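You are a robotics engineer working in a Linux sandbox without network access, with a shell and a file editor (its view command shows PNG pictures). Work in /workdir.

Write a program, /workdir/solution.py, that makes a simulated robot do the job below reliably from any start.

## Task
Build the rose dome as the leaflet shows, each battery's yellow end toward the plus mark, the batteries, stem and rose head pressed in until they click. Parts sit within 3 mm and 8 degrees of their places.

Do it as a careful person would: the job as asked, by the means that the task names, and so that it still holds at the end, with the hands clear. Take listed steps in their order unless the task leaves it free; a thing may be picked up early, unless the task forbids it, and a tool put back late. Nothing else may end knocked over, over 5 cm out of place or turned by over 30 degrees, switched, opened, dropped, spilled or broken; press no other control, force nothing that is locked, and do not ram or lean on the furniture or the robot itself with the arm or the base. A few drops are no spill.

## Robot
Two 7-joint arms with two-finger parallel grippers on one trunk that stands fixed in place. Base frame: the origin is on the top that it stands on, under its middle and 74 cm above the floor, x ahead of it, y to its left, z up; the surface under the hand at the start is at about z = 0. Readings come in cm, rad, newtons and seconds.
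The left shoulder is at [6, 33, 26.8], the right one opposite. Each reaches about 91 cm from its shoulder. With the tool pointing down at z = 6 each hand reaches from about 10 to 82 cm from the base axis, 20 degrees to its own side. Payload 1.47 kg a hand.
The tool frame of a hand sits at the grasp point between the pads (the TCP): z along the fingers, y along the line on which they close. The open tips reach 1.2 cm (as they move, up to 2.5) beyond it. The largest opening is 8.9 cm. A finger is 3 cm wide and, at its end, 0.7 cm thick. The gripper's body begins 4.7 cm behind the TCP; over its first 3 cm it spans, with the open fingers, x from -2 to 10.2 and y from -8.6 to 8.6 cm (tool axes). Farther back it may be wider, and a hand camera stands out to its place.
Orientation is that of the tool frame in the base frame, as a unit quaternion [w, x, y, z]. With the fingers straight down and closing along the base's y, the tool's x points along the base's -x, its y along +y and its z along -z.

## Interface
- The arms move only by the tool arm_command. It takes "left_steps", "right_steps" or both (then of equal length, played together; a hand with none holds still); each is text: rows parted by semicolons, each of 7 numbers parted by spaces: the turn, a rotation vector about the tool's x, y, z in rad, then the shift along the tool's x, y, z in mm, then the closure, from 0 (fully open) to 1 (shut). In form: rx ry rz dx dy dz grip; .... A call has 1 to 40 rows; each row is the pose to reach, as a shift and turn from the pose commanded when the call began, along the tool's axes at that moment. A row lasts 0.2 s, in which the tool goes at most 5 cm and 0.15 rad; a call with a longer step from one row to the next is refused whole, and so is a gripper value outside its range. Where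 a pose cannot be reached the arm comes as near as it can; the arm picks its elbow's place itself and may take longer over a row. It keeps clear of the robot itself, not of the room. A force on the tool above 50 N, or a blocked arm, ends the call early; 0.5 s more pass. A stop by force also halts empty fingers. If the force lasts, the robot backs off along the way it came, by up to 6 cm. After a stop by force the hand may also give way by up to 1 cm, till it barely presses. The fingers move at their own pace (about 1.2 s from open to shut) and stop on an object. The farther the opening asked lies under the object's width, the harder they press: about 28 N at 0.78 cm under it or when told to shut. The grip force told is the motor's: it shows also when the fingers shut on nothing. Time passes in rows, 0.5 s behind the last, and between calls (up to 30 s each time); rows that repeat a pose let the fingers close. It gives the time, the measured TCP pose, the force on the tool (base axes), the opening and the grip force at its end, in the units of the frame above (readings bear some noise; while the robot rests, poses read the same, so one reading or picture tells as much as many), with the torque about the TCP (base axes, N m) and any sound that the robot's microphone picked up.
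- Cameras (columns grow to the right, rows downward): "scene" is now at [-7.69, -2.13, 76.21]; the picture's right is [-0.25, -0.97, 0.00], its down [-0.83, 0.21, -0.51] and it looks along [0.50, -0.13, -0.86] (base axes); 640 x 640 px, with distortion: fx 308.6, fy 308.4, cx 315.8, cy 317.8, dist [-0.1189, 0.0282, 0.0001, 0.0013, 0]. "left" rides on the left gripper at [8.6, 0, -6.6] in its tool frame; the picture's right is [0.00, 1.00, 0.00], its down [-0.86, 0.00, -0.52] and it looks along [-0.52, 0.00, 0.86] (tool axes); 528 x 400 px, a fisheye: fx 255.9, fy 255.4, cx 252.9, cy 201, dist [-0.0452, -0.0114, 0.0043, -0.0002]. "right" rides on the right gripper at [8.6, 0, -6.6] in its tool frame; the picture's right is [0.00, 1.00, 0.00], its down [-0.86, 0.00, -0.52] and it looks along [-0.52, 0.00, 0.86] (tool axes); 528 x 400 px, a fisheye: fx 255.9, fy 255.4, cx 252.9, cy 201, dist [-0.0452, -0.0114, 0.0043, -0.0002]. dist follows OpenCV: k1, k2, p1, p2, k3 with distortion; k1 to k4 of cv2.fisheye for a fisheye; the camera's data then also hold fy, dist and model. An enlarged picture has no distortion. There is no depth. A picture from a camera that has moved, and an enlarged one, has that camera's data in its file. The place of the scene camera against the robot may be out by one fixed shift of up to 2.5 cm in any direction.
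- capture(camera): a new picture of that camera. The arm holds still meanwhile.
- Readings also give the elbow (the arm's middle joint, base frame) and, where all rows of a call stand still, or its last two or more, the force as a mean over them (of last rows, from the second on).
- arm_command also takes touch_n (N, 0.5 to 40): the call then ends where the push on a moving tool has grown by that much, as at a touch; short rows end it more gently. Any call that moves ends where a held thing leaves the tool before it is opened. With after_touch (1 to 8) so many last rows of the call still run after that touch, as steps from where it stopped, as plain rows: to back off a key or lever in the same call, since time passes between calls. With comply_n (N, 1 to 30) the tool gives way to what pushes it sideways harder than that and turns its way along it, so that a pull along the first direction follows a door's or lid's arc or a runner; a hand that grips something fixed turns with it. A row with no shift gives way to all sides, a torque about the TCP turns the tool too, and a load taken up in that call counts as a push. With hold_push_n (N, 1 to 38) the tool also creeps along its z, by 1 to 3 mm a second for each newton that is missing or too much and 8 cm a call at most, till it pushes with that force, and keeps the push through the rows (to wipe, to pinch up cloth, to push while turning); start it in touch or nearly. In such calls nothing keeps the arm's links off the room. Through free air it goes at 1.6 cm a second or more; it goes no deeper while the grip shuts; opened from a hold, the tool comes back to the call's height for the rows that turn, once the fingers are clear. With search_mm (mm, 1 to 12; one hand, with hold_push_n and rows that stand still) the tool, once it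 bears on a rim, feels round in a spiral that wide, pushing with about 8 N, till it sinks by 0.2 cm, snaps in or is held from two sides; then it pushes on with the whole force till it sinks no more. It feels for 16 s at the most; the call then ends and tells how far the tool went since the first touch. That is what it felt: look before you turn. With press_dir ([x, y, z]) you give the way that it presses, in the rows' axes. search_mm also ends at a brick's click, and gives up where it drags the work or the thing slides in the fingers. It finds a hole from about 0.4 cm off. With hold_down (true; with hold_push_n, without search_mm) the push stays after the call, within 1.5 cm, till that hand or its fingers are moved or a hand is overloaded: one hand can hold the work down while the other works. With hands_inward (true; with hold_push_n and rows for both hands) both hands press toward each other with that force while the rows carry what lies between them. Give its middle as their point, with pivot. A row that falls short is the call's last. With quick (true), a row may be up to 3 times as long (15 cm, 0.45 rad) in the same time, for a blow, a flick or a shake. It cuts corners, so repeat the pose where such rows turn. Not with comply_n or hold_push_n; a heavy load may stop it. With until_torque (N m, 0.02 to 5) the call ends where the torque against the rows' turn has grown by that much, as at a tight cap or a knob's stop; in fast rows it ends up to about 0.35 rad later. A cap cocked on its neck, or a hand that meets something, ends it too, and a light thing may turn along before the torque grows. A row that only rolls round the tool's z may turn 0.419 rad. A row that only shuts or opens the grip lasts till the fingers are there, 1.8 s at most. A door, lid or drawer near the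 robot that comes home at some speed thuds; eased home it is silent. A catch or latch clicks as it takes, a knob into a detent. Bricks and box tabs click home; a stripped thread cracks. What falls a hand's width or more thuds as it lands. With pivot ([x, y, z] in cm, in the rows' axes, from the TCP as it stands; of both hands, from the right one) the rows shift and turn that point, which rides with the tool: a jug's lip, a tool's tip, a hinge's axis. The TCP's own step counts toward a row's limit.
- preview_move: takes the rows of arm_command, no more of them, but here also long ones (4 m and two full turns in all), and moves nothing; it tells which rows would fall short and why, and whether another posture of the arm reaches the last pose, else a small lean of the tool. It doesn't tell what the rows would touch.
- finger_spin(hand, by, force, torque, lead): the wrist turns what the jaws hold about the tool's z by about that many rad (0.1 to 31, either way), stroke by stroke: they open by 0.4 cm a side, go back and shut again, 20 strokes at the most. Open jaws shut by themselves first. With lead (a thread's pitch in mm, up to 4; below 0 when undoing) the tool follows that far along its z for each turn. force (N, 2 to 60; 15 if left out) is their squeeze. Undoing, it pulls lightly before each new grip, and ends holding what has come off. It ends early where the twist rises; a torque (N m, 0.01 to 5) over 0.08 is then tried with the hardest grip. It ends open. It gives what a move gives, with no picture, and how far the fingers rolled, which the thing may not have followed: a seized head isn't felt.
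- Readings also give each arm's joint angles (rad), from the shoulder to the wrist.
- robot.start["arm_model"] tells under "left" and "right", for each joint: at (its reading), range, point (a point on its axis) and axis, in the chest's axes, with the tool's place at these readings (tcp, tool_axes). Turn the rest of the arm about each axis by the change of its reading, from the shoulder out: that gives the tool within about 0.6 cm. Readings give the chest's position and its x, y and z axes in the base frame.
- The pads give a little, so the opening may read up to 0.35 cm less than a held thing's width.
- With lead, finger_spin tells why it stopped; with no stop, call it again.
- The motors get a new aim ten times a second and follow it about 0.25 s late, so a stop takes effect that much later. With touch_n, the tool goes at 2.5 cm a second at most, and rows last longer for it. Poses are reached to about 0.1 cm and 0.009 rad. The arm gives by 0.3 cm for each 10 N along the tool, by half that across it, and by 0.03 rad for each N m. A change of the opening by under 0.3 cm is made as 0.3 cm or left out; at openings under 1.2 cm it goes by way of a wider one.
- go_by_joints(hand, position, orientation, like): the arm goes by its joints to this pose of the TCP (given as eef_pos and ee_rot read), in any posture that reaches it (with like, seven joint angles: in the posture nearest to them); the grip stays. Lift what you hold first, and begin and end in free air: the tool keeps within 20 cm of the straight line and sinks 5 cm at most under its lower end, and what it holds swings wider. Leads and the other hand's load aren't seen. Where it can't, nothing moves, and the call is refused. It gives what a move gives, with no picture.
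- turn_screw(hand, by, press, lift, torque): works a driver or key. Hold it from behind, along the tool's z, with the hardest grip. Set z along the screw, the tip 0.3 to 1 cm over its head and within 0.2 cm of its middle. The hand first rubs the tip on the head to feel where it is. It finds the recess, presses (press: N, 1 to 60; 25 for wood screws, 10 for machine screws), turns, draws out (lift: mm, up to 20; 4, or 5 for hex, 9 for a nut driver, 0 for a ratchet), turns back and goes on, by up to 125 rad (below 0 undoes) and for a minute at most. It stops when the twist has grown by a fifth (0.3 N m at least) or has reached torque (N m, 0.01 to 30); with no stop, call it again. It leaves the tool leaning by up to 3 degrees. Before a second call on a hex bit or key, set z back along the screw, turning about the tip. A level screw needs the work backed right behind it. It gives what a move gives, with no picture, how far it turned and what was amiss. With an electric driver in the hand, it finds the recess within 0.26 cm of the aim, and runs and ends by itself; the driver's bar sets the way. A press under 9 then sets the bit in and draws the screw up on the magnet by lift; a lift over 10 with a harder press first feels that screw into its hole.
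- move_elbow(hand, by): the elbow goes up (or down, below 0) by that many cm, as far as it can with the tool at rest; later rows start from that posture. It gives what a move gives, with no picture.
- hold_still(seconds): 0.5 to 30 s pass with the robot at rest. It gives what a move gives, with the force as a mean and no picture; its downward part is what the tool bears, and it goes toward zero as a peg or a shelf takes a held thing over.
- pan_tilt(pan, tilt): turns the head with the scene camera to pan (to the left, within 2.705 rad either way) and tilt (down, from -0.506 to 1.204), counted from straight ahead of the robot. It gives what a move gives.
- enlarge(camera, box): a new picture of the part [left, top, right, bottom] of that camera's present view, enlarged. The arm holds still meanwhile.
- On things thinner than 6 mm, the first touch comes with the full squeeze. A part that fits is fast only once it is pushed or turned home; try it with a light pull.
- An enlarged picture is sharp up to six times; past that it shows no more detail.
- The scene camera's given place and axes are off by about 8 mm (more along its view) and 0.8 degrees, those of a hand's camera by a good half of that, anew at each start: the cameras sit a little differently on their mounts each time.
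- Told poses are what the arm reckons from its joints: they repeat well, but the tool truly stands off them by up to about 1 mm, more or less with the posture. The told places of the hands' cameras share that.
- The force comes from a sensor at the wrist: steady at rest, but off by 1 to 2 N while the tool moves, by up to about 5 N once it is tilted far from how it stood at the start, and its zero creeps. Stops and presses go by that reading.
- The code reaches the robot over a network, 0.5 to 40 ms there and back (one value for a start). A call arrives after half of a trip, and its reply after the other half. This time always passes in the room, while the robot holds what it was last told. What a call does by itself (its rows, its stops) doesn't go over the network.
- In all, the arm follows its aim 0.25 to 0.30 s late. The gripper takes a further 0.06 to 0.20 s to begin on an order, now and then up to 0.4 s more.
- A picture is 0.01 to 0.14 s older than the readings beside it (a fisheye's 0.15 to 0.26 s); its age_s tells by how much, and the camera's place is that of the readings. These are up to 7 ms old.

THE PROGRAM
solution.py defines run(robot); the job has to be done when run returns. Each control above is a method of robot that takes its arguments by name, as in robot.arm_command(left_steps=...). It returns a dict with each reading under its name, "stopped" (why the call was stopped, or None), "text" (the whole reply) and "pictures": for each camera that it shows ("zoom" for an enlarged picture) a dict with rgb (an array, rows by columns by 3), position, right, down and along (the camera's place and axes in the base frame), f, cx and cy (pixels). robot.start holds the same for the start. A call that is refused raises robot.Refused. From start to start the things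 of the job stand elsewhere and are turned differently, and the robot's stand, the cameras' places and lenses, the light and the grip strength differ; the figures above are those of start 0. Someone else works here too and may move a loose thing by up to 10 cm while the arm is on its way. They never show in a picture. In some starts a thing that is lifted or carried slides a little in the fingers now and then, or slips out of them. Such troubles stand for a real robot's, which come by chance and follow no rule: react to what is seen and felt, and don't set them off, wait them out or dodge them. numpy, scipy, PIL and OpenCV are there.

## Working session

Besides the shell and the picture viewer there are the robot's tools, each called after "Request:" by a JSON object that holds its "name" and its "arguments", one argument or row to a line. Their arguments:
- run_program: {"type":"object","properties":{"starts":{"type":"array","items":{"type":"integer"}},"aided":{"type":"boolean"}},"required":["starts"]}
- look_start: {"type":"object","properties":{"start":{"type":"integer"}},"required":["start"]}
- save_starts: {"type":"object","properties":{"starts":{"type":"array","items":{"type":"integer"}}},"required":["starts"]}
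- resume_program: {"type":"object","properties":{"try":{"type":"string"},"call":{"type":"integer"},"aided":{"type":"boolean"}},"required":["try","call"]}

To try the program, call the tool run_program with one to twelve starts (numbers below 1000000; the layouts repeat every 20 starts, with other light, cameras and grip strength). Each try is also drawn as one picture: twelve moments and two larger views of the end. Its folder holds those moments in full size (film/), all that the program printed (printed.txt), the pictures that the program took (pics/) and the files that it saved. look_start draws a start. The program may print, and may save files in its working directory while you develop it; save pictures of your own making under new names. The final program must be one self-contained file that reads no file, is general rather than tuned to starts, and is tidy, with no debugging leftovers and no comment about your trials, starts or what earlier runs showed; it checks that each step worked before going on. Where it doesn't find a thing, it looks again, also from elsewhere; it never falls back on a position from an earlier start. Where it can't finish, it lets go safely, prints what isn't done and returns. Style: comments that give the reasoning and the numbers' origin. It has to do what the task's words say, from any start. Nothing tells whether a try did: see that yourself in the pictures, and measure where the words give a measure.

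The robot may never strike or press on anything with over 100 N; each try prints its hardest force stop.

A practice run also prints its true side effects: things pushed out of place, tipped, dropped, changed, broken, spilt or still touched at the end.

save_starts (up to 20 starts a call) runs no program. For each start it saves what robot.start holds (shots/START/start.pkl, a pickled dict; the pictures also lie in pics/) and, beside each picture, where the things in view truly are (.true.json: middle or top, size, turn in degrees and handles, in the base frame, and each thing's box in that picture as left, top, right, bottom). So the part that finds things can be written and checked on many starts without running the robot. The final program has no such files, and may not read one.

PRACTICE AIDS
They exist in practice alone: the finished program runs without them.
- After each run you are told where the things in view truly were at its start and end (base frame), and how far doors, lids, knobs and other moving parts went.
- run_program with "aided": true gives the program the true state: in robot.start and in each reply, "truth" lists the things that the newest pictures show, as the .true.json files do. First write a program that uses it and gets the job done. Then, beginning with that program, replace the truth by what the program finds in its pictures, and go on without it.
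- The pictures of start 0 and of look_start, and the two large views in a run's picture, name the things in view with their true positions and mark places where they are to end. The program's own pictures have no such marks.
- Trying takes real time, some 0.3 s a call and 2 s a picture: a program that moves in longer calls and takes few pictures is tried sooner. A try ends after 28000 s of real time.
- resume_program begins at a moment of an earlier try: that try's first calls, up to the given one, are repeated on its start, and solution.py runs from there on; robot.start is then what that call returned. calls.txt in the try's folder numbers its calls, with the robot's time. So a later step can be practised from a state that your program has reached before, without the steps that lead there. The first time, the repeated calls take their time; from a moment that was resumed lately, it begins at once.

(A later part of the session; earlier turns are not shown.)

```bash
cd /workdir; cat dev/h_job.py
```

```text
# ---------------------------------------------------------------- the job

ATTEMPTS = 7


def rising(tool):
    """The way up by 1 cm in the plane of the pads."""
    across = tool.R[:, 1]
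    way = UP - across * across[2]
    return way / way[2]


def approach(tool):
    """The way to a grip: from where the fingers clear the part, along them, then down between them."""
    over = tool.shifted(2 * rising(tool))
    return [over.shifted(-5.2 * tool.axis), over, tool]


class Job(Cell):
    """Builds the dome, part by part: take it, line it up, lower it, press it, look at it."""

    def build(self):
        if not resumed(self):   #D
            self.survey()   #D
        self.survey()   #F
        for part in self.parts:
            if part.seat: continue   #D
            checkpoint(self, part)   #D
            lost = None
            for attempt in range(ATTEMPTS):
                try:
                    log("=====", part.name, self.last["clock"])   #D
                    if attempt:
                        self.let_go()
                    if lost:
                        self.find(lost)
                    for earlier in self.parts[:self.parts.index(part)]:
                        if earlier.seat is None:   # it has had to come off again
                            self.build_in(earlier)
                    self.build_in(part)
                    break
                except Trouble as trouble:
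                    print(f"{part.name}: {trouble}")
                    log("TROUBLE", part.name, trouble)   #D
                    lost = trouble.thing if isinstance(trouble, Lost) else None
            else:
                part.seat = None
                raise Trouble(f"the {part.name} would not go in")

    def build_in(self, part):
        if part.seat is None:
            for thing in (self.base, part):
                if thing.pose is None:
                    self.find(thing)
            for other in self.parts[:self.parts.index(part):-1]:
                if other.pose and self.on_base(other) and not self.put_aside(other):
                    raise Trouble(f"no hand has room to take the {other.name} off the base")
            self.stand_up(part)
            self.put_in(self.fetch(part, self.ways_in))
        self.inspect(part)

    def fetch(self, part, ends):
        """Take a part, making room for that if need be; gives the hand."""
        hand = self.take(part, ends)
        if hand is None:
            self.make_way(part, ends)
            hand = self.take(part, ends)
        if hand is None:
            raise Trouble("no hand has room to take it and bring it down where it belongs")
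        return hand

    def make_way(self, part, ends):
        """Set a neighbour aside that is in the way, or else bring the part itself into the open."""
        loose = [other for other in self.parts if other.pose and not other.seat and (other is not self.stem or other.askew)]
        loose.sort(key=lambda other: length(other.place - part.place))
        in_the_way = [other for other in loose[:4] if other is not part and self.plan(part, ends(part), [other])]
        if not any(self.put_aside(other) for other in in_the_way + [part] * (part in loose)):
            if part in loose and not part.heavy and not self.on_base(part):
                self.drag_out(part)

    # ---- choosing

    def free_seats(self, part):
        taken = [other.seat.p for other in self.built()[1:] if other.name == part.name]
        return [seat for seat in part.seats() if all(length(seat.p - p) > 1 for p in taken)]

    def build_top(self):
        return max(thing.top + (thing.seat.p[2] if thing.seat else 0) for thing in self.built())

    def ways_in(self, part):
        """The part's last stretch to each of its seats, from 2 cm over all that is built so far."""
        seats = [self.base.pose * seat for seat in self.free_seats(part)]
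        over = 2.0 if part.hold is part.usual else 4.5   # other holds have the fingers lower than its foot
        return [[Pose(at_height(seat.p, self.build_top() + over), seat.R), seat] for seat in seats]

    def ways_aside(self, part, count=1, R=None):
        """Its last stretch to so many bare patches of the table, near by and in easy reach, in eight turns.

        It comes to lie as it lay before, or else with the axes R.
        """
        pose = part.pose or self.origin
        pose = pose if R is None else Pose(pose.p, R)
        place = pose(part.middle)
        spots = np.mgrid[20:51:2.5, -50:51:2.5, 1:2].reshape(3, -1).T
        # Tall things need a wider berth than flat ones: the gripper's body is 8 cm wider than the fingers.
        room = np.min([np.minimum(distance(spots), distance(spots + 9 * UP) - 8 * (distance(spots + 9 * UP) < 14))
                       for distance in self.obstacles([part])[1:]], 0)
        room = np.minimum(room, length(spots[:, None, :2] - FEET).min(1) - 15)
        merit, ends = np.minimum(room, part.core + 8) - 0.03 * (length(spots - place) + length(spots - 35 * X)), []
        foot = pose.shifted(-at_height(place, part.lowest(pose)))
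        for _ in range(count):
            spot = spots[merit.argmax()]
            merit[length(spots - spot) < 12] = -np.inf
            ends += [upright(at_height(spot, 0), turn) * foot for turn in ROUND[::2]]
        return [[end.shifted(6 * UP), end] for end in ends]

    def reach(self, hand, ways, gap, touched):
        """What each of the tool's ways costs this hand, with the other one parked."""
        keys = np.round([[*way[-1].p, *way[-1].R.ravel()] for way in ways], 2) + 0.0
        _, first, back = np.unique(keys, axis=0, return_index=True, return_inverse=True)
        return hand.postures([ways[i] for i in first], gap, touched, other=False)[0][back.ravel()]

    def touched(self, part):
        """What the hand comes near on purpose when it takes the part."""
        return [thing for thing in self.things if thing.pose and self.on_base(thing)] if self.on_base(part) else [part]

    def finger_room(self, part, ignore=()):
        """For each grip, the room round the fingers while they close."""
        fingers = np.vstack([finger_spheres(gap) for gap in np.linspace(np.mean(part.widths), part.wide, 3)])
        takes = [part.pose * grip for grip, _ in part.grips]
        # Raised by 0.45 cm, so that what the part stands on does not count as being in the way.
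        spheres = placed(np.array([take.p + 0.45 * UP for take in takes]), np.array([take.R for take in takes]), fingers)
        room = room_left(spheres, self.obstacles(self.touched(part) + list(ignore)))
        lowest = spheres[np.arange(len(takes)), (spheres[..., 2] - spheres[..., 3]).argmin(1)]
        over_floor = np.array([z - radius - 0.45 - self.floor(np.array([x, y, z])) for x, y, z, radius in lowest])
        return np.where(over_floor > (-0.12 if part.askew else -0.3), room, -1)

    def plan(self, part, ends, ignore=()):
        """The hands and grips (by number) that can take the part and bring it down one of the ways ends, the best first."""
        takes = [approach(part.pose * grip)[::2] for grip, _ in part.grips]
        puts = [[pose * grip for pose in way] for grip, _ in part.grips for way in ends]
        room = self.finger_room(part, ignore)
        own = np.array([cost for _, cost in part.grips]) + 12 * np.maximum(0, 0.55 - room) + 2.5 * part.tries
        own[room < -0.15] = np.inf
        options = []
        for hand in self.hands:
            costs = own + self.reach(hand, takes, part.wide, self.touched(part) + list(ignore))
            if np.isfinite(costs).any():
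                costs += self.reach(hand, puts, np.mean(part.widths), self.built()).reshape(len(takes), -1).min(1)
                options += [(cost, hand, k) for k, cost in enumerate(costs) if np.isfinite(cost)]
        options.sort(key=lambda option: option[0])
        log("plan", part.name, len(options), [(round(c, 1), h.name[0], round(float(np.arcsin(-part.grips[k][0].R[2, 0])), 2), room[k].round(2)) for c, h, k in options[:3]])   #D
        return [option[1:] for option in options]

    # ---- taking

    def take(self, part, ends):
        """Look at the part, grip it and lift it; gives the hand, or None if there is no room for that.

        ends(part) gives the ways down which the part is to go afterwards.
        """
        on_base = self.on_base(part)
        options = self.plan(part, ends(part))
        hand = options[0][0] if options else self.hands[int(part.place[1] < 0)]
        self.mind_dome(hand)
        if part is not self.dome and not part.askew and self.vacant(part, part.place):
            self.glance(hand, part)
        for _ in range(3):
            before, room = part.pose, self.finger_room(part)
            for hand, k in self.plan(part, ends(part))[:6]:
                hand.set_gap(part.loose if on_base and part.hold is part.usual else part.wide)
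                grip = part.grips[k][0]
                way = approach(before * grip)[::2]
                views = self.sight(hand, way[0], part.extent(before), way, self.touched(part))
                if views:
                    hand.glide(way[0])
                    break
            else:
                return None
            pose, score = part.gauge_built(views, before) if on_base and part.green else part.gauge(views, before)
            show(f"take_{part.name}", views, [(pose, part.outline)])   #D
            log("gauge", pose.p, "moved", pose.p - before.p, "yaw %.1f tilt %.1f score %.2f" % (np.degrees(pose.yaw), np.degrees(pose.tilt), score))   #D
            if score < part.seen:
                part.tries[k] += 1
                part.misses.append(part.place)
                raise Lost(part)
            self.record(part, pose)
            # The grip was chosen for the rough pose; it holds good if the exact one is much the same.
            if (length(pose(grip.p) - before(grip.p)) < 1.2 and length(rotvec(pose.R @ before.R.T)) < 0.4
                    and self.finger_room(part)[k] > min(0.3, room[k] - 0.1)):
                break
        part.tries[k] += 1
        hover, over, tool = approach(part.pose * grip)
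        hand.glide(hover)
        # Reaching for the foot of a fallen part, the fingers may come down on its leaves or loops a little early.
        if (hand.follow([over, tool], step=0.5, touch_n=5)
                and hand.pose.p[2] - tool.p[2] > (0.25 if part.hold is part.usual else 0.45)):
            raise Trouble("the fingers met something on their way down")
        hand.set_gap(part.squeeze)
        log("closed", hand.gap, hand.reading("finger_force"), "off", hand.pose.p - tool.p, "F", hand.force)   #D
        if not hand.grips(part):
            raise Trouble(f"the fingers closed to {hand.gap:.1f} cm, and not on it")
        hand.part, hand.held, self.origin = part, hand.pose.inverse() * part.pose, part.pose
        part.pose, part.misses = None, []
        if on_base:
            hand.glide(tool.shifted((self.build_top() + 2 - self.origin.p[2]) * UP), step=1.2)
        else:
            hand.glide(over, hover, step=1.2)
        return hand

    def gauge_held(self, hand):
        """See how the part sits in the fingers now."""
        part = hand.part
        points = hand.held(part.held_outline(hand.held.inverse()(hand.camera.p))[:, :3])
        middle, radius = points.mean(0), length(points - points.mean(0)).max()
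        here = hand.aim
        if part.green:
            hand.follow([self.backdrop(hand, here(middle), radius + 0.3)])
        view = hand.shot(hand.pose(points), 1.5)
        log("backdrop", hand.aim.p - here.p)   #D
        hand.glide(here)
        guess = view.tool * hand.held
        view.load = ()
        pose, score = part.gauge_held(view, guess)
        show(f"held_{part.name}", view, [(pose, part.held_outline)])   #D
        log("held", (pose.p - guess.p) @ view.tool.R, np.degrees(rotvec(pose.R @ guess.R.T) @ view.tool.R), "score %.2f" % score, "gap", hand.gap)   #D
        if score >= SEEN:
            hand.held = view.tool.inverse() * pose

    # ---- building in

    def landmarks(self):
        """Outlines in the base's frame: one by which the build is found, and that of its free top."""
        if not self.cover.seat:
            return base_outline, base_outline
        if self.dome.seat:
            return (moved(self.dome.seat, knob_outline),) * 2
        if not self.stem.seat:
            return moved(self.cover.seat, cover_outline), post_outline
        moss = moved(self.cover.seat, moss_outline)

        def mound(eye):
            return np.vstack([moss(eye), plinth_outline(eye)])
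        bare = self.built()[-1]
        if bare is self.stem or bare.height + bare.top < 11:
            low = POST_TOP + 0.6 if bare is self.stem else bare.height + 1.9
            return mound, lambda eye: shaft_outline(low, self.stem.height + STEM_LENGTH, eye)
        return mound, mound

    def gauge_base(self, views, whole, top):
        turn = 0.05 if whole is base_outline else FIXED
        standing = upright(at_height(self.base.pose.p, 0), self.base.pose.yaw)
        pose, score = locate(views, whole, [standing], 1.6, [0.3, 0.3, 0.04, FIXED, FIXED, turn])
        if score < 0.7 * SEEN:   # the build itself hides much of it
            show("lost_base", views, [(pose, whole)])   #D
            raise Lost(self.base)
        exact, share = fit(views, top, pose, [0.08, 0.08, 0.03, FIXED, FIXED, FIXED], 0.15)
        show("base", views, [(pose, whole), (exact, top)])   #D
        log("base", pose.p, "moved", pose.p - self.base.pose.p, "yaw %.1f score %.2f" % (np.degrees(pose.yaw), score), "top", exact.p - pose.p, "%.2f" % share)   #D
        self.record(self.base, exact if share > 0.5 else pose)
        if not self.rose.seat:
            self.mind_leaves(views)

    def mind_leaves(self, views):
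        """Whatever touches the upper leaves may turn the lower ones; then all from there up count as loose again."""
        poses = {part: part.twisted(views) for part in self.leaves if part.seat}
        lowest = next((part for part, pose in poses.items() if pose), None)
        if lowest:
            for part, pose in poses.items():
                if part.height >= lowest.height:
                    part.seat, part.pose = None, pose or part.pose
            raise Trouble(f"the {lowest.name} sits turned on the stem")

    def line_up(self, hand, part):
        """Bring the part over the best of its seats and measure both; gives that seat."""
        seats = self.free_seats(part)
        ways = [[pose * hand.held.inverse() for pose in way] for way in self.ways_in(part)]
        costs = self.reach(hand, ways, hand.gap, self.built())
        points = self.base.pose(np.vstack([all_round(outline) for outline in self.landmarks()]))
        for i in np.argsort(costs)[:4]:
            views = np.isfinite(costs[i]) and self.sight(hand, ways[i][0], points, ways[i], self.built())
            if views:
                self.gauge_base(views, *self.landmarks())
                self.gauge_held(hand)
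< truncated lines 285-307 >
...stop takes 0.25 s, so the rim is passed slowly.
            bears = self.sink(hand, goal, part.lead - 0.5, force, 0.15) or self.sink(hand, goal, force=force, step=0.3)
            over = hand.pose.p[2] - goal.p[2]
            if self.clicks > clicks or not bears or over < part.slack:
                return bears or self.clicks > clicks
            if over > part.lead - 0.6 and force == 6:   # a mere graze would have given way to that
                hand.send([hand.aim] * 3, hold_push_n=5, search_mm=3, press_dir=hand.downward)
                log("SEARCH", hand.pose.p - goal.p, self.last["text"][:0], self.last["stopped"])   #D
                if self.clicks > clicks:
                    return True
        # Held askew, it may jam on its guide; it goes on from there when it is pressed, or by itself when let go.
        return over < part.lead - (0.6 if part.click else 1.0)

    def press(self, hand, clicks):
        """Push down in steps of up to 8 N till the part clicks; 40 N is more than any of them needs."""
        # A push from a bent arm also pushes toward its shoulder; the aim is moved against that.
        out = hand.aim.p - hand.chain.shoulder
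        sway = out * [1, 1, 0] * out[2] / (out[:2] @ out[:2])
        for _ in range(26):
            felt = hand.force - self.unloaded
            if self.clicks > clicks or felt[2] > 40:
                break
            sink = 0.03 * min(8, 44 - felt[2])
            stopped = hand.send([hand.aim.shifted(sink * (sway - UP) + 0.01 * felt * [1, 1, 0])])
            log("  press", hand.pose.p, hand.force - self.unloaded, hand.gap)   #D
            if stopped:
                break
        hand.send([Pose(hand.pose.p, hand.aim.R)])
        return self.clicks > clicks

    def withdrawn(self, hand):
        """The tool's pose raised in the plane of the pads, till the fingers are 2 cm over the build."""
        lowest = hand.aim(finger_spheres(hand.gap)[:, :3])[:, 2].min() - 0.35
        return hand.aim.shifted(max(self.build_top() + 2 - lowest, 0) * rising(hand.aim))

    def release(self, hand, part, opening):
        """Open the fingers. Where they may be under the part, they back out level before they go up."""
        hand.set_gap(opening)
        if part.hold is not part.usual:
            eased = hand.aim.shifted(0.25 * UP)
            hand.follow([eased, eased.shifted(-4 * heading(bearing(eased.axis)))], step=0.4, touch_n=4)
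            part.hold_by(part.usual)

    def put_in(self, hand):
        """Carry the hand's part to the base, low over the table, set it in its place and let go."""
        part = hand.part
        for _ in range(3):
            seat, clicks = self.line_up(hand, part), self.clicks
            above = hand.aim
            try:
                down = self.lower(hand, self.base.pose * seat) and (not part.click or self.press(hand, clicks))
            except Lost:   # it has slid out right over its place, so that is where it is looked for
                down = True
            if down:
                hand.part, part.seat, part.fast = None, seat, self.clicks > clicks
                self.record(part, self.base.pose * seat)
                self.release(hand, part, part.loose)
                self.builder = hand, self.base.pose.inverse() * self.withdrawn(hand)
                return hand.glide(self.withdrawn(hand), step=1.5)
            hand.glide(Pose(at_height(hand.aim.p, above.p[2]), hand.aim.R), step=1.0)
        raise Trouble("it does not go home")

    def view_built(self, part):
        """The pose in which a part is seen in the build, with the hand clear of it; from up to three sides if need be."""
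        hand, above = self.builder
        if part is self.dome:   # from nearer than 14 cm to its axis, the edge of its shoulder shows right beside its foot
            out = at_height(above(hand.camera.p), 0)
            above = above.shifted(14 * unit(out) - out)
        # The base is light and goes along with whatever steers a part, so it is measured in the same pictures.
        marks = (plinth_outline,) * 2 if part is self.dome else () if self.dome.seat else self.landmarks()
        points = np.vstack([self.base.pose(all_round(mark)) for mark in marks] + [part.extent(part.pose)] * (part is not self.dome))
        sights = (self.sight(hand, self.base.pose * Pose(R=rot(turn * UP)) * above, points)
                  for turn in (0, 0.8, -0.8, 1.6, -1.6, np.pi))
        found = []
        for views in islice(filter(None, sights), 3):
            if marks:
                self.gauge_base(views, *marks)
            pose, score = part.gauge_built(views, part.pose)
            show(f"inspect_{part.name}", views, [(pose, part.outline)])   #D
            log("inspect", pose.p - part.pose.p, "turn %.1f score %.2f" % (np.degrees(length(rotvec(pose.R @ part.pose.R.T))), score))   #D
            found.append((score, self.base.pose.inverse() * pose))
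            if score > (0.6 if part is self.dome else 0.44):
                break
        if not found:
            raise Trouble(f"there is no room to look at the {part.name} in its place")
        score, pose = max(found, key=lambda one: one[0])
        return self.base.pose * pose if score >= part.seen else None

    def inspect(self, part):
        """See that the part stays in its place; if not, it counts as loose again."""
        pose = self.view_built(part)
        if pose is None:
            part.seat = None
            raise Lost(part)
        off, turn = pose.p - part.pose.p, length(rotvec(pose.R @ part.pose.R.T))
        if max(length(off[:2]), abs(off[2])) > part.play or turn > np.radians(5.5) or part.click and not part.fast:
            part.seat, part.pose = None, pose
            raise Trouble(f"it sits loose, {length(off):.1f} cm and {np.degrees(turn):.0f} degrees off its place")
        if self.dome.seat:
            self.centre_dome(pose if part is self.dome else self.view_built(self.dome))
        if part is not self.parts[-1]:
            self.glance(self.builder[0], self.base)

    def centre_dome(self, pose):
        """Nothing guides the dome, and the bow may drag it; it has to be seen well within the task's 3 mm."""
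        for allowed in (0.16, 0.19, 0.22, 0.25):
            if pose is None:
                raise Trouble("the dome's foot is not to be seen on the base")
            if length((pose.p - self.dome.pose.p)[:2]) < allowed:
                return
            self.shift_dome(pose, (self.dome.pose.p - pose.p) * [1, 1, 0])
            pose = self.view_built(self.dome)
        raise Trouble("the dome does not stay in the middle of the base")

    def shift_dome(self, pose, by):
        """Lift the dome a little by the top of its knob, across the bow's loops, and shift it."""
        hand, dome = self.builder[0], self.dome
        pose = upright(pose.p, self.base.pose.yaw)
        options = grips([0, np.pi], LEANS[:5], FLANGE + 1.55, KNOB_TOP - 0.6, 2.1)
        ways = [approach(pose * grip)[::2] for grip, _ in options]
        k = np.argmin(self.reach(hand, ways, dome.wide, self.built()) + [cost for _, cost in options])
        hand.set_gap(dome.wide)
        views = self.sight(hand, ways[k][0], dome.extent(pose), ways[k], self.built())
        if not views:
            raise Trouble("there is no room to take the dome by its knob")
        # The knob is measured itself, so that closing on it does not move the dome.
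        knob, score = fit(views, knob_outline, pose, [0.1, 0.1, 0.03, FIXED, FIXED, FIXED])
        show("knob", views, [(knob, knob_outline)])   #D
        hover, over, tool = approach((knob if score >= SEEN else pose) * options[k][0])
        hand.glide(hover)
        if not hand.follow([over, tool], step=0.5, touch_n=5):
            hand.set_gap(0)
            foot = hand.pose.inverse()(pose.p)
            log("SHIFT", by, knob.p - pose.p, round(score, 2), hand.gap, hand.pose.p - tool.p)   #D
            hand.glide(tool.shifted(0.4 * UP), step=0.2)
            hand.align(foot, pose.p + by)
            self.sink(hand, tool, step=0.15)
            hand.set_gap(dome.wide)
        hand.glide(over, hover, step=1.5)

    # ---- putting aside

    def put_aside(self, part):
        """Bring a part to a bare patch of the table; False if there is no room to take it."""
        log("MAKE WAY", part.name)   #D
        hand = self.take(part, self.ways_aside)
        if hand:
            self.gauge_held(hand)
            self.set_down(hand, self.ways_aside(part))
        return hand is not None

    def set_down(self, hand, ends):
        """Put what the hand holds down at the end of one of these ways of the part, or else elsewhere, and go up."""
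        part = hand.part
        spare = self.ways_aside(part, 5)
        ways = [[pose * hand.held.inverse() for pose in way] for way in ends + spare]
        costs = [20 * way[-1].tilt + 0.7 * part.lowest(way[-1]) + 6 * (way in spare) for way in ends + spare]
        chosen = hand.go(ways, costs, touched=self.boards)
        # With no way to anywhere, it is at least lowered onto what is under it.
        end = hand.aim.shifted(-part.lowest(hand.aim * hand.held) * UP) if chosen is None else ways[chosen][-1]
        self.sink(hand, end, -0.8 if part.lowest(end * hand.held) < 1.5 else 0)
        self.record(part, hand.pose * hand.held)
        hand.part = None
        self.release(hand, part, part.wide)
        part.lies(None)
        hand.follow(approach(hand.aim)[:1], step=1.5)
        self.overhead(hand, part.place)

    def stand_up(self, part):
        """Bring a fallen part back on its foot: from upside down onto its side, and from there upright."""
        for _ in range(6):
            if part.pose.tilt < STANDING or part.hold is part.sideways:
                return
            if part.hold is part.overturned:
                self.turn_over(part)
            else:
                self.tip_over(part)
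            self.find(part)
        raise Trouble("it does not come to stand on its foot")

    def turn_over(self, part):
        """Take it by its foot, lean the hand over as far as it goes, and let go low over the table; its weight does the rest."""
        hand = self.fetch(part, self.ways_aside)
        # The farther it leans, the higher the hand has to stay for its body to clear the table.
        leans = (-1.3, -1.15, -1.0) if hand.held.axis[0] > 0 else (0.85, 0.75, 0.6)
        self.set_down(hand, [[pose.shifted(higher * UP) for pose in way] for lean in leans
                             for way in self.ways_aside(part, 2, pointing_down(0, lean) @ hand.held.R)
                             for higher in (0.6, 1.6, 2.6, 3.6, 4.6)])
        log("turned over", np.degrees(part.pose.tilt), part.pose.p)   #D

    def crest(self, part):
        """The middle of what is highest of a part."""
        points = part.extent(part.pose)
        return points[points[:, 2] > points[:, 2].max() - 0.2].mean(0)

    def fingertip(self, part, paths, sides):
        """Bring shut fingers to the start of one of these paths of their tip; gives the hand and the rest of its way."""
        tools = grips(sides, LEANS, 0, 0.3, 0)
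        ways = [[tool.shifted(point) for point in path] for path in paths for tool, _ in tools]
        self.record(part, None)
        for hand in self.hands[::1 if part.last_place[1] > 0 else -1]:
            self.park(hand.other)
            hand.set_gap(0)
            chosen = hand.go(ways, [2 * rank + cost for rank in range(len(paths)) for _, cost in tools], need=0.3)
            if chosen is not None:
                return hand, ways[chosen][1:]
        raise Trouble("no hand has room to put a finger to it")

    def tip_over(self, part):
        """Stroke the top of a part that lies on its side toward its foot."""
        way, top, floor = -heading(bearing(part.pose.axis)), self.crest(part), self.floor(part.place)
        # The tips pass over it once it stands; 1.5 cm take it well past its balance.
        top[2] = floor + max(part.extent(Pose())[:, 2].max() + 0.15, 0.75 * (top[2] - floor))
        hand, stroke = self.fingertip(part, [top + [6 * UP - 3.5 * way, -3.5 * way, 1.5 * way]], bearing(way) + ROUND[::4])
        hand.follow(stroke, step=0.3, touch_n=3)
        log("tipped", top, hand.pose.p - stroke[-1].p)   #D
        hand.glide(hand.aim.shifted(6 * UP))

    def drag_out(self, part):
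        """Draw a part 8 cm toward the open table by a fingertip on its top; the pad holds better than the table."""
        top, spheres = self.crest(part), part.spheres(part.pose)
        around = self.obstacles([part])[1:] + [hand.column() for hand in self.hands]
        pulls = 8 * heading(ROUND)
        midway, end = (room_left(spheres + np.pad(share * pulls, ((0, 0), (0, 1)))[:, None], around) for share in (0.4, 1))
        merit = np.minimum(end, 10) + 3 * np.minimum(midway, 0) - 0.1 * length(top + pulls - 35 * X)
        # Set down a little toward the open side, the tip keeps off what the part lies against.
        paths = [top + [6 * UP + pull / 4, pull / 18, pull] for pull in pulls[np.argsort(-merit)[:4]]]
        hand, (touch, end) = self.fingertip(part, paths, ROUND[::2])
        hand.glide(touch.shifted(UP))
        if self.sink(hand, touch, step=0.2):
            start = hand.aim
            hand.send([start.shifted(share * (end.p - touch.p)) for share in np.linspace(0, 1, 25)],
                      hold_push_n=4, press_dir=hand.downward)
            part.last_place = part.last_place + hand.pose.p - start.p
            log("dragged", start.p - touch.p, hand.pose.p - start.p, hand.force)   #D
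        hand.glide(hand.aim.shifted(6 * UP))
        self.find(part)

    def let_go(self):
        """After trouble: put back what a hand holds, open the fingers and go up."""
        for hand in self.hands:
            if hand.part:
                hand.follow([hand.aim.shifted(UP)])
                self.set_down(hand, [[self.origin.shifted(6 * UP), self.origin]])
            elif hand.pose.p[2] < 28:
                hand.set_gap(min(hand.gap + 1.2, FULL_GAP))
                hand.follow(approach(hand.aim)[1::-1], step=1.5)
                self.overhead(hand, hand.pose.p)

    def stand_back(self):
        """Leave both hands empty and out at the sides."""
        for step in (self.let_go, self.let_go, *(partial(self.park, hand) for hand in self.hands)):
            try:
                step()
            except (Trouble, self.robot.Refused) as trouble:
                print(f"While standing back: {trouble}.")


def run(robot):
    job = Job(robot)
    try:
        if not experiment(job):   #D
            job.build()   #D
        job.build()   #F
    except (Trouble, robot.Refused) as trouble:
        print(f"Stopped: {trouble}.")
        log("GAVE UP", trouble)   #D
    job.stand_back()
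    undone = [part.name for part in job.parts if part.seat is None]
    print(f"Not built in: {', '.join(undone)}." if undone else "The rose dome is built.")
    verdict(job)   #D
    log("END", job.last["clock"])   #D
```

```bash
cd /workdir; cat dev/f_table.py dev/g_cell.py
```

```text
# ---------------------------------------------------------------- what is known of the table

# The top, the wall behind it, and the mast of the scene camera: foot, neck, bar and leaning post.
ROOM = [lambda points: points[..., 2], lambda points: 76 - points[..., 0],
        cylinder([0, 0], 5, 4.5), cylinder([0, 0], 3.5, 8), block(Pose([-1, 0, 8.7]), np.array([7, 1.8, 1.2])),
        block(Pose([-9.5, 0, 45], rot(-0.26 * Y)), np.array([1.2, 1, 37]))]
FEET = np.array([[6, 33], [6, -33], [0, 0]])   # of the arms and of the mast


def unseen(points):
    """While the tall things are not found, they may be anywhere but right at the arms' feet."""
    at_foot = length(points[..., None, :2] - FEET[:2]).min(-1) < 15
    return np.where(at_foot, 50.0, points[..., 2] - LEAFLET_TOP - 0.5)


def clutter(leaflet_y, points):
    """The table is 128 cm wide, with the leaflet near its middle. Other things stand in its far corners and on desks beside it."""
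    x, y, z = points[..., 0], points[..., 1] - leaflet_y, points[..., 2]
    return np.minimum(np.maximum(72 - np.abs(y - 4), z - 22), np.maximum.reduce([63.5 - x, 44 - np.abs(y - 10), z - 12]))


class Table:
    """The things and where they were last seen."""

    def __init__(self):
        self.leaflet, self.boards, self.base, self.parts = Leaflet(), make_boards(), Base(), make_parts()
        self.cover, self.ring, self.stem = self.parts[2:5]
        self.leaves, self.rose, self.dome = self.parts[5:8], *self.parts[8:10]
        # Plain shapes are looked for last, when the others have claimed their places.
        self.things = [self.leaflet, *self.boards, self.base] + [self.parts[i] for i in (2, 8, 9, 10, 0, 1, 5, 6, 3, 7, 4)]
        self.blind = True     # a tall thing may stand anywhere
        self.base_yaw = 0.0   # kept for when the cover hides the marks that show it

    def built(self):
        return [self.base] + [part for part in self.parts if part.seat is not None]

    def obstacles(self, ignore=()):
        known = [thing for thing in self.things if thing.pose and thing not in ignore]
        return (ROOM + [partial(clutter, self.leaflet.last_place[1])] + [unseen] * self.blind
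                + [distance for thing in known for distance in thing.obstacles()])

    def record(self, thing, pose):
        """Note a thing's pose; what is built into the base goes with the base."""
        thing.pose = pose
        if pose:
            thing.last_place = thing.place
        if thing is self.base:
            self.base_yaw = pose.yaw if pose else self.base_yaw
            for part in self.built()[1:]:
                part.pose = pose and pose * part.seat
        board = self.boards[0]
        if thing is self.stem and pose and board.pose and board.pose.inverse()(pose.p)[0] > 0:
            board.pose = board.pose * upright([0, 0, 0], np.pi)   # the stem tells its ends apart

    def on_base(self, thing):
        return bool(self.base.pose and length((thing.place - self.base.place)[:2]) < 4)

    def floor(self, p):
        """The height of what a thing at p stands on."""
        tops = [board.half[2] for board in self.boards
                if board.pose and (np.abs(board.pose.inverse()(p))[:2] < board.half[:2]).all()]
        if self.base.pose:
            out = length((p - self.base.place)[:2])
            tops += [top for radius, top in ((PLINTH_R, PLINTH_TOP), (5.3, DECK + 2.4 * bool(self.cover.seat))) if out < radius]
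        return max(tops, default=0.0)

    def plausible(self, thing, p, view=None):
        """Not so out of reach, where it was looked for in vain, or with the leaflet in the way: it shows the parts too."""
        if not -5 < p[0] < 75.5 or length(p[:2] - FEET).min() < 7:
            return False
        if sum(length((p - miss)[:2]) < 1.5 for miss in thing.misses) > 1:
            return False
        if thing is self.leaflet:
            return p[0] > 35 and abs(p[1]) < 35
        if abs(p[1] - self.leaflet.last_place[1] - 4) > 66 or clutter(self.leaflet.last_place[1], p) < 0.5:
            return False
        if view is None or self.leaflet.pose is None:
            return True
        return self.leaflet.obstacles()[0](p + np.linspace(0.02, 1, 40)[:, None] * (view.camera.p - p)).min() > -0.3

    def vacant(self, thing, p):
        """Whether no other thing has been seen where this one would stand; only the base may have loose parts on it."""
        rivals = [self.cover, self.dome] if thing is self.base else self.things
        return not any(other is not thing and other.pose and other.seat is None and other.core and thing.core
                       and length((other.place - p)[:2]) < other.core + thing.core - 0.5 for other in rivals)

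    def strays(self, part, view):
        """The places of patches of the part's colour that no other part explains."""
        tint = view.shades @ part.tint
        table = cv2.resize(ndimage.median_filter(tint[4::8, 4::8], 17), tint.shape[::-1])   # the light is uneven
        marked = np.uint8(ndimage.binary_opening(tint - table > 0.3))
        for other in self.parts:
            if other is not part and other.pose and not other.clear and (other.tint is part.tint or other is self.rose):
                for *middle, radius in other.spheres(other.pose):
                    at = view.pixels(np.array(middle))
                    cv2.circle(marked, (int(at[0]), int(at[1])), int((radius + 0.8) * view.scale(middle)), 0, -1)
        _, _, stats, middles = cv2.connectedComponentsWithStats(cv2.dilate(marked, np.ones((3, 3))))
        # Lying on edge it shows about a tenth of the disc that it would fill.
        disc, places = np.pi * (part.solid[:, 3] + length(part.solid[:, :3] - part.solid[:, :3].mean(0))).max() ** 2, []
        for area, ray in zip(stats[1:, cv2.CC_STAT_AREA], view.rays(middles[1:])):
            place = view.camera.p
            for height in (1.0, None):
                place = view.camera.p + ray * ((height or self.floor(place) + 1) - view.camera.p[2]) / ray[2]
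            if 0.04 < area / view.scale(place) ** 2 / disc < 1.5 and view.shows(place) and self.plausible(part, place, view):
                places.append(place)
        return places

    def looks(self, thing):
        """The thing as it shows from above at this stage of the build."""
        if thing is self.base and self.cover.seat:
            return self.base.domed if self.dome.seat else self.base.covered
        return thing

    def spot(self, thing, views, near=None, radius=34.0, strict=1.0):
        """Scan the views for a thing, near a place or under each camera; records it if it is seen."""
        shown = self.looks(thing)
        plan = turned(Pose(thing.raised * UP), shown.plan)
        hits = [(score, pose, view) for view in views
                for pose, score in scan(view, plan, shown.yaws(), view.camera.p if near is None else near, radius, shown.pitch)
                if score > 0.6 * shown.sure and self.plausible(thing, pose.p, view) and self.vacant(thing, pose.p)]

        def merit(hit):
            """A second view that agrees settles close calls."""
            same = [score for score, pose, view in hits if view is not hit[2] and length(pose.p - hit[1].p) < 2.5]
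            return hit[0] + 0.15 * max(same, default=0)
        sure = [hit for hit in hits if hit[0] >= strict * shown.sure]
        if not sure:
            return False
        _, pose, view = max(sure, key=merit)
        # On a board, it is nearer to the camera along the same line of sight.
        higher = max(0, self.floor(pose.p) - thing.raised) if thing.core and thing is not self.base else 0
        sight = view.camera.p - pose.p - plan[:, 2].mean() * UP
        pose = pose.shifted(higher * sight / sight[2] + thing.raised * UP)
        self.record(thing, thing.from_scan(pose, view) if shown is thing else upright(pose.p, self.base_yaw))
        return True

    def refresh(self, view, things):
        """Bring up to date those things that the view should show; gives what is no longer to be seen."""
        missing = []
        for thing in things:
            if thing.pose and not thing.askew and (thing is self.base or self.vacant(thing, thing.place)):
                place = thing.place
                if view.shows(upright(at_height(place, thing.raised), thing.pose.yaw)(self.looks(thing).plan[:, :3])).mean() > 0.85:
                    # Someone may have moved it by up to 10 cm; if not, a fainter trace in its place will do.
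                    if not any(self.spot(thing, [view], place, *how) for how in ((2.5,), (13,), (1.5, 0.65))):
                        missing.append(thing)
                    elif length((thing.place - place)[:2]) > 1.5: log("MOVED", thing.name, place, thing.place)   #D
        return missing

# ---------------------------------------------------------------- looking round

# From 55 cm up, seven pictures cover the top within the arms' reach: (hand, x, y).
SURVEY = [(0, 52, 36), (0, 26, 44), (0, 22, 8), (1, 46, -2), (1, 44, -36), (1, 24, -48), (1, 16, -14)]
# Views of the base that tell a camera's shift from its turn: (bearing, lean, distance, to the side).
CALIBRATION = [(-2, 0, 24, 0), (-1, -0.37, 22, 9), (0, 0, 30, -11), (0, 0.24, 20, 0), (1, -0.28, 26, -9), (2, 0, 22, 9)]
# Pairs of moves of the tool that give two views some 8 cm apart, with their costs; rolling needs the least room.
SIGHTS = [(Pose(a * Y), Pose(b * Y), cost)
          for a, b, cost in ((-4.5, 4.5, 0), (4.5, -4.5, 0), (7, 0, 1.5), (-7, 0, 1.5), (-2.5, 2.5, 3))]
SIGHTS.append((Pose(R=rot(-0.4 * UP)), Pose(R=rot(0.4 * UP)), 4))


class Cell(Table):
    """The two arms at the table, and how they look at it."""

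    def __init__(self, robot):
        super().__init__()
        self.robot, self.last, self.clicks = robot, robot.start, 0
        self.calibrated = False
        self.hands = [Hand(self, "left"), Hand(self, "right")]

    def note(self, reply):
        """Take in the robot's reply; it may tell of a click, or that a part has slipped out."""
        self.last = reply
        self.clicks += "snap" in str(reply.get("heard"))
        if reply.get("heard"): log("HEARD", reply["heard"])   #D
        for hand in self.hands:
            if hand.part and ("left the tool" in str(reply["stopped"]) or not hand.grips(hand.part)):
                log("SLIP", hand.part.name, hand.pose(hand.held.p), hand.gap, hand.reading("finger_force"), reply["stopped"])   #D
                part, hand.part, hand.aim = hand.part, None, hand.pose
                part.last_place = hand.pose((hand.held * Pose(part.middle)).p)
                raise Lost(part, "has slipped out of the fingers")

    def bumped(self, hand, how):
        """A hand has met something in free air. No hand goes down again till the tallest thing is found anew."""
        tall = self.base if self.dome.seat or not self.dome.pose else self.dome
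        self.blind = True
        raise Lost(tall, f"may be what stopped the {hand.name} hand: {how}")

    def park(self, hand):
        """Out to its own side and high up, where it is in nobody's way."""
        place = np.array([-4, 74 * np.sign(hand.chain.shoulder[1]), 38])
        if length(hand.pose.p - place) > 5 and hand.go([[Pose(place, pointing_down(side))] for side in ROUND]) is None:
            raise Trouble(f"the {hand.name} arm finds no way to the side")

    def overhead(self, hand, point, height=42.0):
        """Bring the camera over point, and the hand higher than any loose thing. False if it can't."""
        if self.blind:
            hand.rise(32)
        self.park(hand.other)
        R = pointing_down(0, -0.3)   # so the point lies clear of the fingers in the picture
        point = at_height(point, 0)
        tool = hand.vantage(Pose(point + height * UP - R @ hand.camera.p, R), point + beads(6, 2, 0, 12)[:, :3])
        side = heading(bearing(R[:, 0]))
        spins = [upright(point, turn) * Pose(-point) for turn in ROUND]
        for lower in (0, 4, 9, 15):
            for shifts in ([0], [7, -7], [14, -14]):
                ways = [[spin * tool.shifted(by * side - lower * UP)] for by in shifts for spin in spins]
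                if hand.go(ways, need=1.5) is not None:
                    return True
        return False

    def survey_view(self, which, x, y):
        hand, point = self.hands[which], np.array([x, y, 0.0])
        views = [hand.shot(point, 31)] if self.overhead(hand, point, 55) else []
        if views and hand.mount.p.any(): show("find", views, [])   #D
        return views

    def survey(self):
        """Find all things, and find out how the hands' cameras truly sit."""
        for hand in self.hands:
            hand.rise(38)
        views = [(self.hands[spot[0]], view) for spot in SURVEY for view in self.survey_view(*spot)]
        for thing in self.things:
            self.spot(thing, [view for _, view in views])
        for thing in (self.leaflet, self.dome, self.base):
            if thing.pose is None:
                self.find(thing)
        self.blind = False
        for hand in self.hands[::-1]:
            self.calibrate(hand)
        self.calibrated = True
        for hand, view in views:
            view.camera = view.told * hand.mount
        # Till now two views could disagree by so much that one battery passed for both.
        rough = {thing: thing.place for thing in self.things if thing.pose and thing is not self.base}
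        for battery in self.parts[:2]:
            battery.pose = None
        for thing, near in rough.items():
            if not self.spot(thing, [view for _, view in views if view.shows(near)], near, 4, 0.8) and thing.rests:
                thing.pose = None
                self.spot(thing, [view for _, view in views])
        log_things(self)   #D

    def views_round(self, near):
        """Views from over a place, then from all the survey's places, then from beside each of those."""
        spots = [(int(near[1] < 0), *near[:2])] + sorted(SURVEY, key=lambda spot: length(spot[1:] - near[:2]))
        return (self.survey_view(which, x + dx, y + dy) for dx, dy in ((0, 0), (7, -7)) for which, x, y in spots)

    def find(self, thing):
        """Look for a thing where it last was, and from there on everywhere."""
        log("FIND", thing.name)   #D
        self.record(thing, None)
        self.blind |= thing in (self.dome, self.base)
        if thing.rests and self.calibrated:
            self.pick_out(thing)
        else:
            any(self.spot(thing, views) for views in self.views_round(thing.last_place))
        if thing.pose is None:
            raise Trouble(f"the {thing.name} is nowhere to be seen")
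        self.blind = not all(tall.pose for tall in (self.leaflet, self.dome, self.base))

    def leads(self, part, views, patches):
        """Where in the views a fallen part may lie, the likeliest place first. It rolls by up to about 35 cm."""
        near = part.last_place
        leads = [(length((place - near)[:2]), place) for view in views if patches for place in self.strays(part, view)]
        leads += [(10.0, near)] * self.plausible(part, near)   # on the moss, green does not show
        if self.spot(part, views):
            leads.append((min(length((part.place - near)[:2]), 5.0), part.place))
        part.pose, part.last_place = None, near
        return [place for far, place in sorted(leads, key=lambda lead: lead[0]) if far < 35]

    def pick_out(self, part):
        """Look for a part that may have fallen, at up to eight places from close by, and record how it lies."""
        looked, pose, best = [], None, SEEN + 0.05
        self.mind_dome(self.hands[int(part.last_place[1] < 0)])
        for count, views in enumerate(self.views_round(part.last_place)):
            # Much else is as pale as the ring, so such patches only count once its shape has not shown anywhere.
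            for place in self.leads(part, views, part is not self.ring or count > len(SURVEY)):
                # Another green thing may score up to 0.4; more than that is the part itself.
                if best < 0.45 and len(looked) < 8 and all(length((place - other)[:2]) > 2.5 for other in looked):
                    looked.append(place)
                    found, score = self.size_up(part, place)
                    part.misses += [place] * ((score < SEEN) + (score < 0.2))
                    if score > best:
                        pose, best = found, score
            if pose or len(looked) == 8:
                break
        self.record(part, pose)
        if pose:
            part.misses = part.misses if best < 0.45 else []
            part.lies(self.base.place if self.on_base(part) else None)

    def size_up(self, part, place):
        """The pose in which the part best explains what is seen at a place from four sides, and its score."""
        place = at_height(place, self.floor(place))
        points, views = place + beads(5, 1, 0, 8)[:, :3], []
        for hand in self.hands[::1 if place[1] > 0 else -1]:
            hand.set_gap(7)
            for lean, side in product((0, 0.45, -0.6), bearing(place - hand.chain.shoulder) + np.array([1, -1, 0, 2, -2, np.pi])):
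                if len(views) < (2 if lean else 4):
                    views += self.sight(hand, Pose(place, pointing_down(side, lean)) * Pose(-9 * UP), points) or []
            if views:
                pose, score = part.gauge_resting(views, place)   #D
                show("rest_" + part.name, views, [(pose, part.outline)])   #D
                log("size up", part.name, pose.p, "tilt %.0f score %.2f" % (np.degrees(pose.tilt), score))   #D
                return pose, score   #D
                return part.gauge_resting(views, place)   #F
        return None, 0.0

    def glance(self, hand, thing):
        """Look down on a thing and its neighbours before the hand goes among them."""
        place = thing.place
        hand = next((one for one in (hand, hand.other) if self.overhead(one, place)), None)
        if hand is None:
            raise Trouble(f"no hand finds a way over the {thing.name}")
        view = hand.shot(at_height(place, 0), 22)
        # Small things are easily mixed up as long as the cameras are not calibrated.
        missing = self.refresh(view, self.things[1:] if self.calibrated else [self.base, self.dome])
        show(f"glance_{thing.name}", view, [(t.pose, t.outline) for t in self.things if t.pose])   #D
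        log("glance", thing.name, hand.name, thing.place, "missing", [t.name for t in missing])   #D
        if self.dome in missing or thing in missing:
            raise Lost(self.dome if self.dome in missing else thing)

    def mind_dome(self, hand):
        """The loose dome is tall enough for an arm to strike, so it is looked at anew before each trip down."""
        if self.dome.pose and not self.dome.seat:
            self.glance(hand, self.dome)

    def own_fingers(self, hand):
        """A view of the fingertips, their edges in it, and the tool's pose that goes with the told camera."""
        hand.set_gap(1.5)
        hand.follow([self.backdrop(hand, hand.aim(2 * UP), 2.0)])
        view, outline = hand.shot(hand.pose(2 * UP), 3.0), tips_outline(hand.gap)
        view.tool = None   # so that the fingers don't count as hiding themselves
        tool = view.told * hand.camera.inverse()
        guesses = [tool.shifted(by * view.camera.axis) for by in np.linspace(-1.8, 1.8, 13)]
        seen, _ = fit([view], outline, search(view, outline, guesses, 1.8, view.camera.axis)[0], [0.5] * 3 + [0.02] * 3)
        *edges, weights = find_edges(view, seen, outline, 0.06)
        show("tips", view, [(seen, outline)])   #D
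        return view, (*edges, weights * (weights.mean() > 0.85)), tool

    def calibrate(self, hand):
        """The camera's true mount, from six views of the base; done again if the base was moved meanwhile."""
        for _ in range(3):
            try:
                self.mind_dome(hand)
                self.glance(hand, self.base)
            except Lost as lost:
                self.find(lost.thing)
            middle = self.base.pose(3 * UP)
            outward = bearing(middle - hand.chain.shoulder)
            views, poses = [], []
            self.park(hand.other)
            for side, lean, away, aside in CALIBRATION:
                changes = [(turn, back) for turn in (0, 0.3, -0.3, 0.6, -0.6) for back in (0, 6)]
                ways = []
                for turn, back in changes:
                    R = pointing_down(outward + side + turn, lean)
                    ways.append([Pose(middle + R @ (aside * Y - hand.camera((away + back) * UP)), R)])
                # Things are known to about 2 cm so far.
                if hand.go(ways, [3 * abs(turn) + 0.3 * back for turn, back in changes], need=3.0) is not None:
                    view = hand.shot(middle, 6.5)
                    pose, score = locate([view], base_outline, [self.base.pose], 2.5, [1, 1, 1, 0.05, 0.05, 0.1])
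                    if score > 0.5:
                        views.append(view)
                        poses.append(pose)
            self.overhead(hand, middle)
            if len(views) >= 4:
                found = [find_edges(view, pose, base_outline, 0.06) for view, pose in zip(views, poses)]
                hand.camera.p = np.mean([view.tool.inverse()(view.told.p) for view in views], 0)
                tips, edges, tool = self.own_fingers(hand)
                mount, base = calibrate(views + [tips], found + [edges], poses[0], tool)
                m0, _ = calibrate(views + [tips], found + [(*edges[:3], 0 * edges[3])], poses[0], tool)   #D
                log("tips", hand.name, edges[3].mean().round(2), "free", [round(float(beside(tips, tool, edges, tips.told * m0)[i].mean()), 3) for i in (np.r_[0:8, 16:24], np.r_[8:16], np.r_[24:32])], m0.p)   #D
                misses = [length(view.pixels(pose(DECK * UP)) - view.pixels(base(DECK * UP), view.told * mount))
                          / view.scale(base.p) for view, pose in zip(views, poses)]
                log("mount", hand.name, mount.p, rotvec(mount.R), base.p, np.degrees(base.yaw).round(1), np.array(misses))   #D
                if max(misses) < 0.25:
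                    hand.mount = mount
                    return self.record(self.base, base)
        raise Trouble(f"the {hand.name} camera does not get a steady view of the base")

    def sight(self, hand, near, points, then=(), touched=None):
        """Two pictures of points, from either side of the pose near; None if there is no room.

        They are taken in a posture from which the hand can go on through the poses then, so
        that the arm's own errors are the same in looking and in working.
        """
        self.park(hand.other)
        # Leaning more than this, the camera would look level, into the clutter of the room.
        near = near * Pose(R=rot(max(0, np.arcsin(-near.R[2, 0]) - 0.45) * Y))
        for back in (0, 3, 8, 15):
            start = near.shifted(back * unit(UP - near.axis))
            pairs = [(start * a, start * b) for a, b, _ in SIGHTS]
            pairs = [(hand.vantage(a, points), hand.vantage(b, points)) for a, b in pairs] + pairs
            ways = [[a, a.toward(b, 0.5), b, *(b.toward(pose, 0.5) for pose in then[:1]), *then] for a, b in pairs]
            chosen = hand.go(ways, [cost + plain for plain in (0, 3) for _, _, cost in SIGHTS], touched=touched)
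            if chosen is not None:
                views = [hand.shot(points, 1.3)]
                hand.glide(ways[chosen][2])
                return views + [hand.shot(points, 1.3)]
        return None

    def backdrop(self, hand, point, radius):
        """A pose near by in which the camera sees this part of the hand's load against the bare table."""
        tool = hand.aim
        shifts = np.arange(0, 15.1, 2.5)[:, None] * heading(ROUND)[:, None]
        places = (tool.p + shifts).reshape(-1, 3)
        q, ok = hand.chain.solve(places, np.tile(tool.R, (len(places), 1, 1)), np.tile(hand.q, (len(places), 1)))
        ok &= (hand.room(q, hand.gap) > 1.5) & (np.abs(q - hand.q).max(1) < 0.8)
        eye = tool(hand.camera.p)
        farther = np.linspace(1.2, eye[2] / max(eye[2] - point[2], 2), 12)[:, None]
        cone = np.hstack([eye + farther * (point - eye), farther * radius])
        bare = room_left(cone + np.pad(places - tool.p, ((0, 0), (0, 1)))[:, None], self.obstacles()[2:])
        merit = np.minimum(bare, 0).reshape(len(ROUND), -1) - 0.1 * length(shifts)
        # A place counts only if those on the way to it are free as well.
        merit[:, 1:][~np.minimum.accumulate(ok.reshape(merit.shape)[:, 1:], 1)] = -np.inf
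        return Pose(places[merit.argmax()], tool.R)
```

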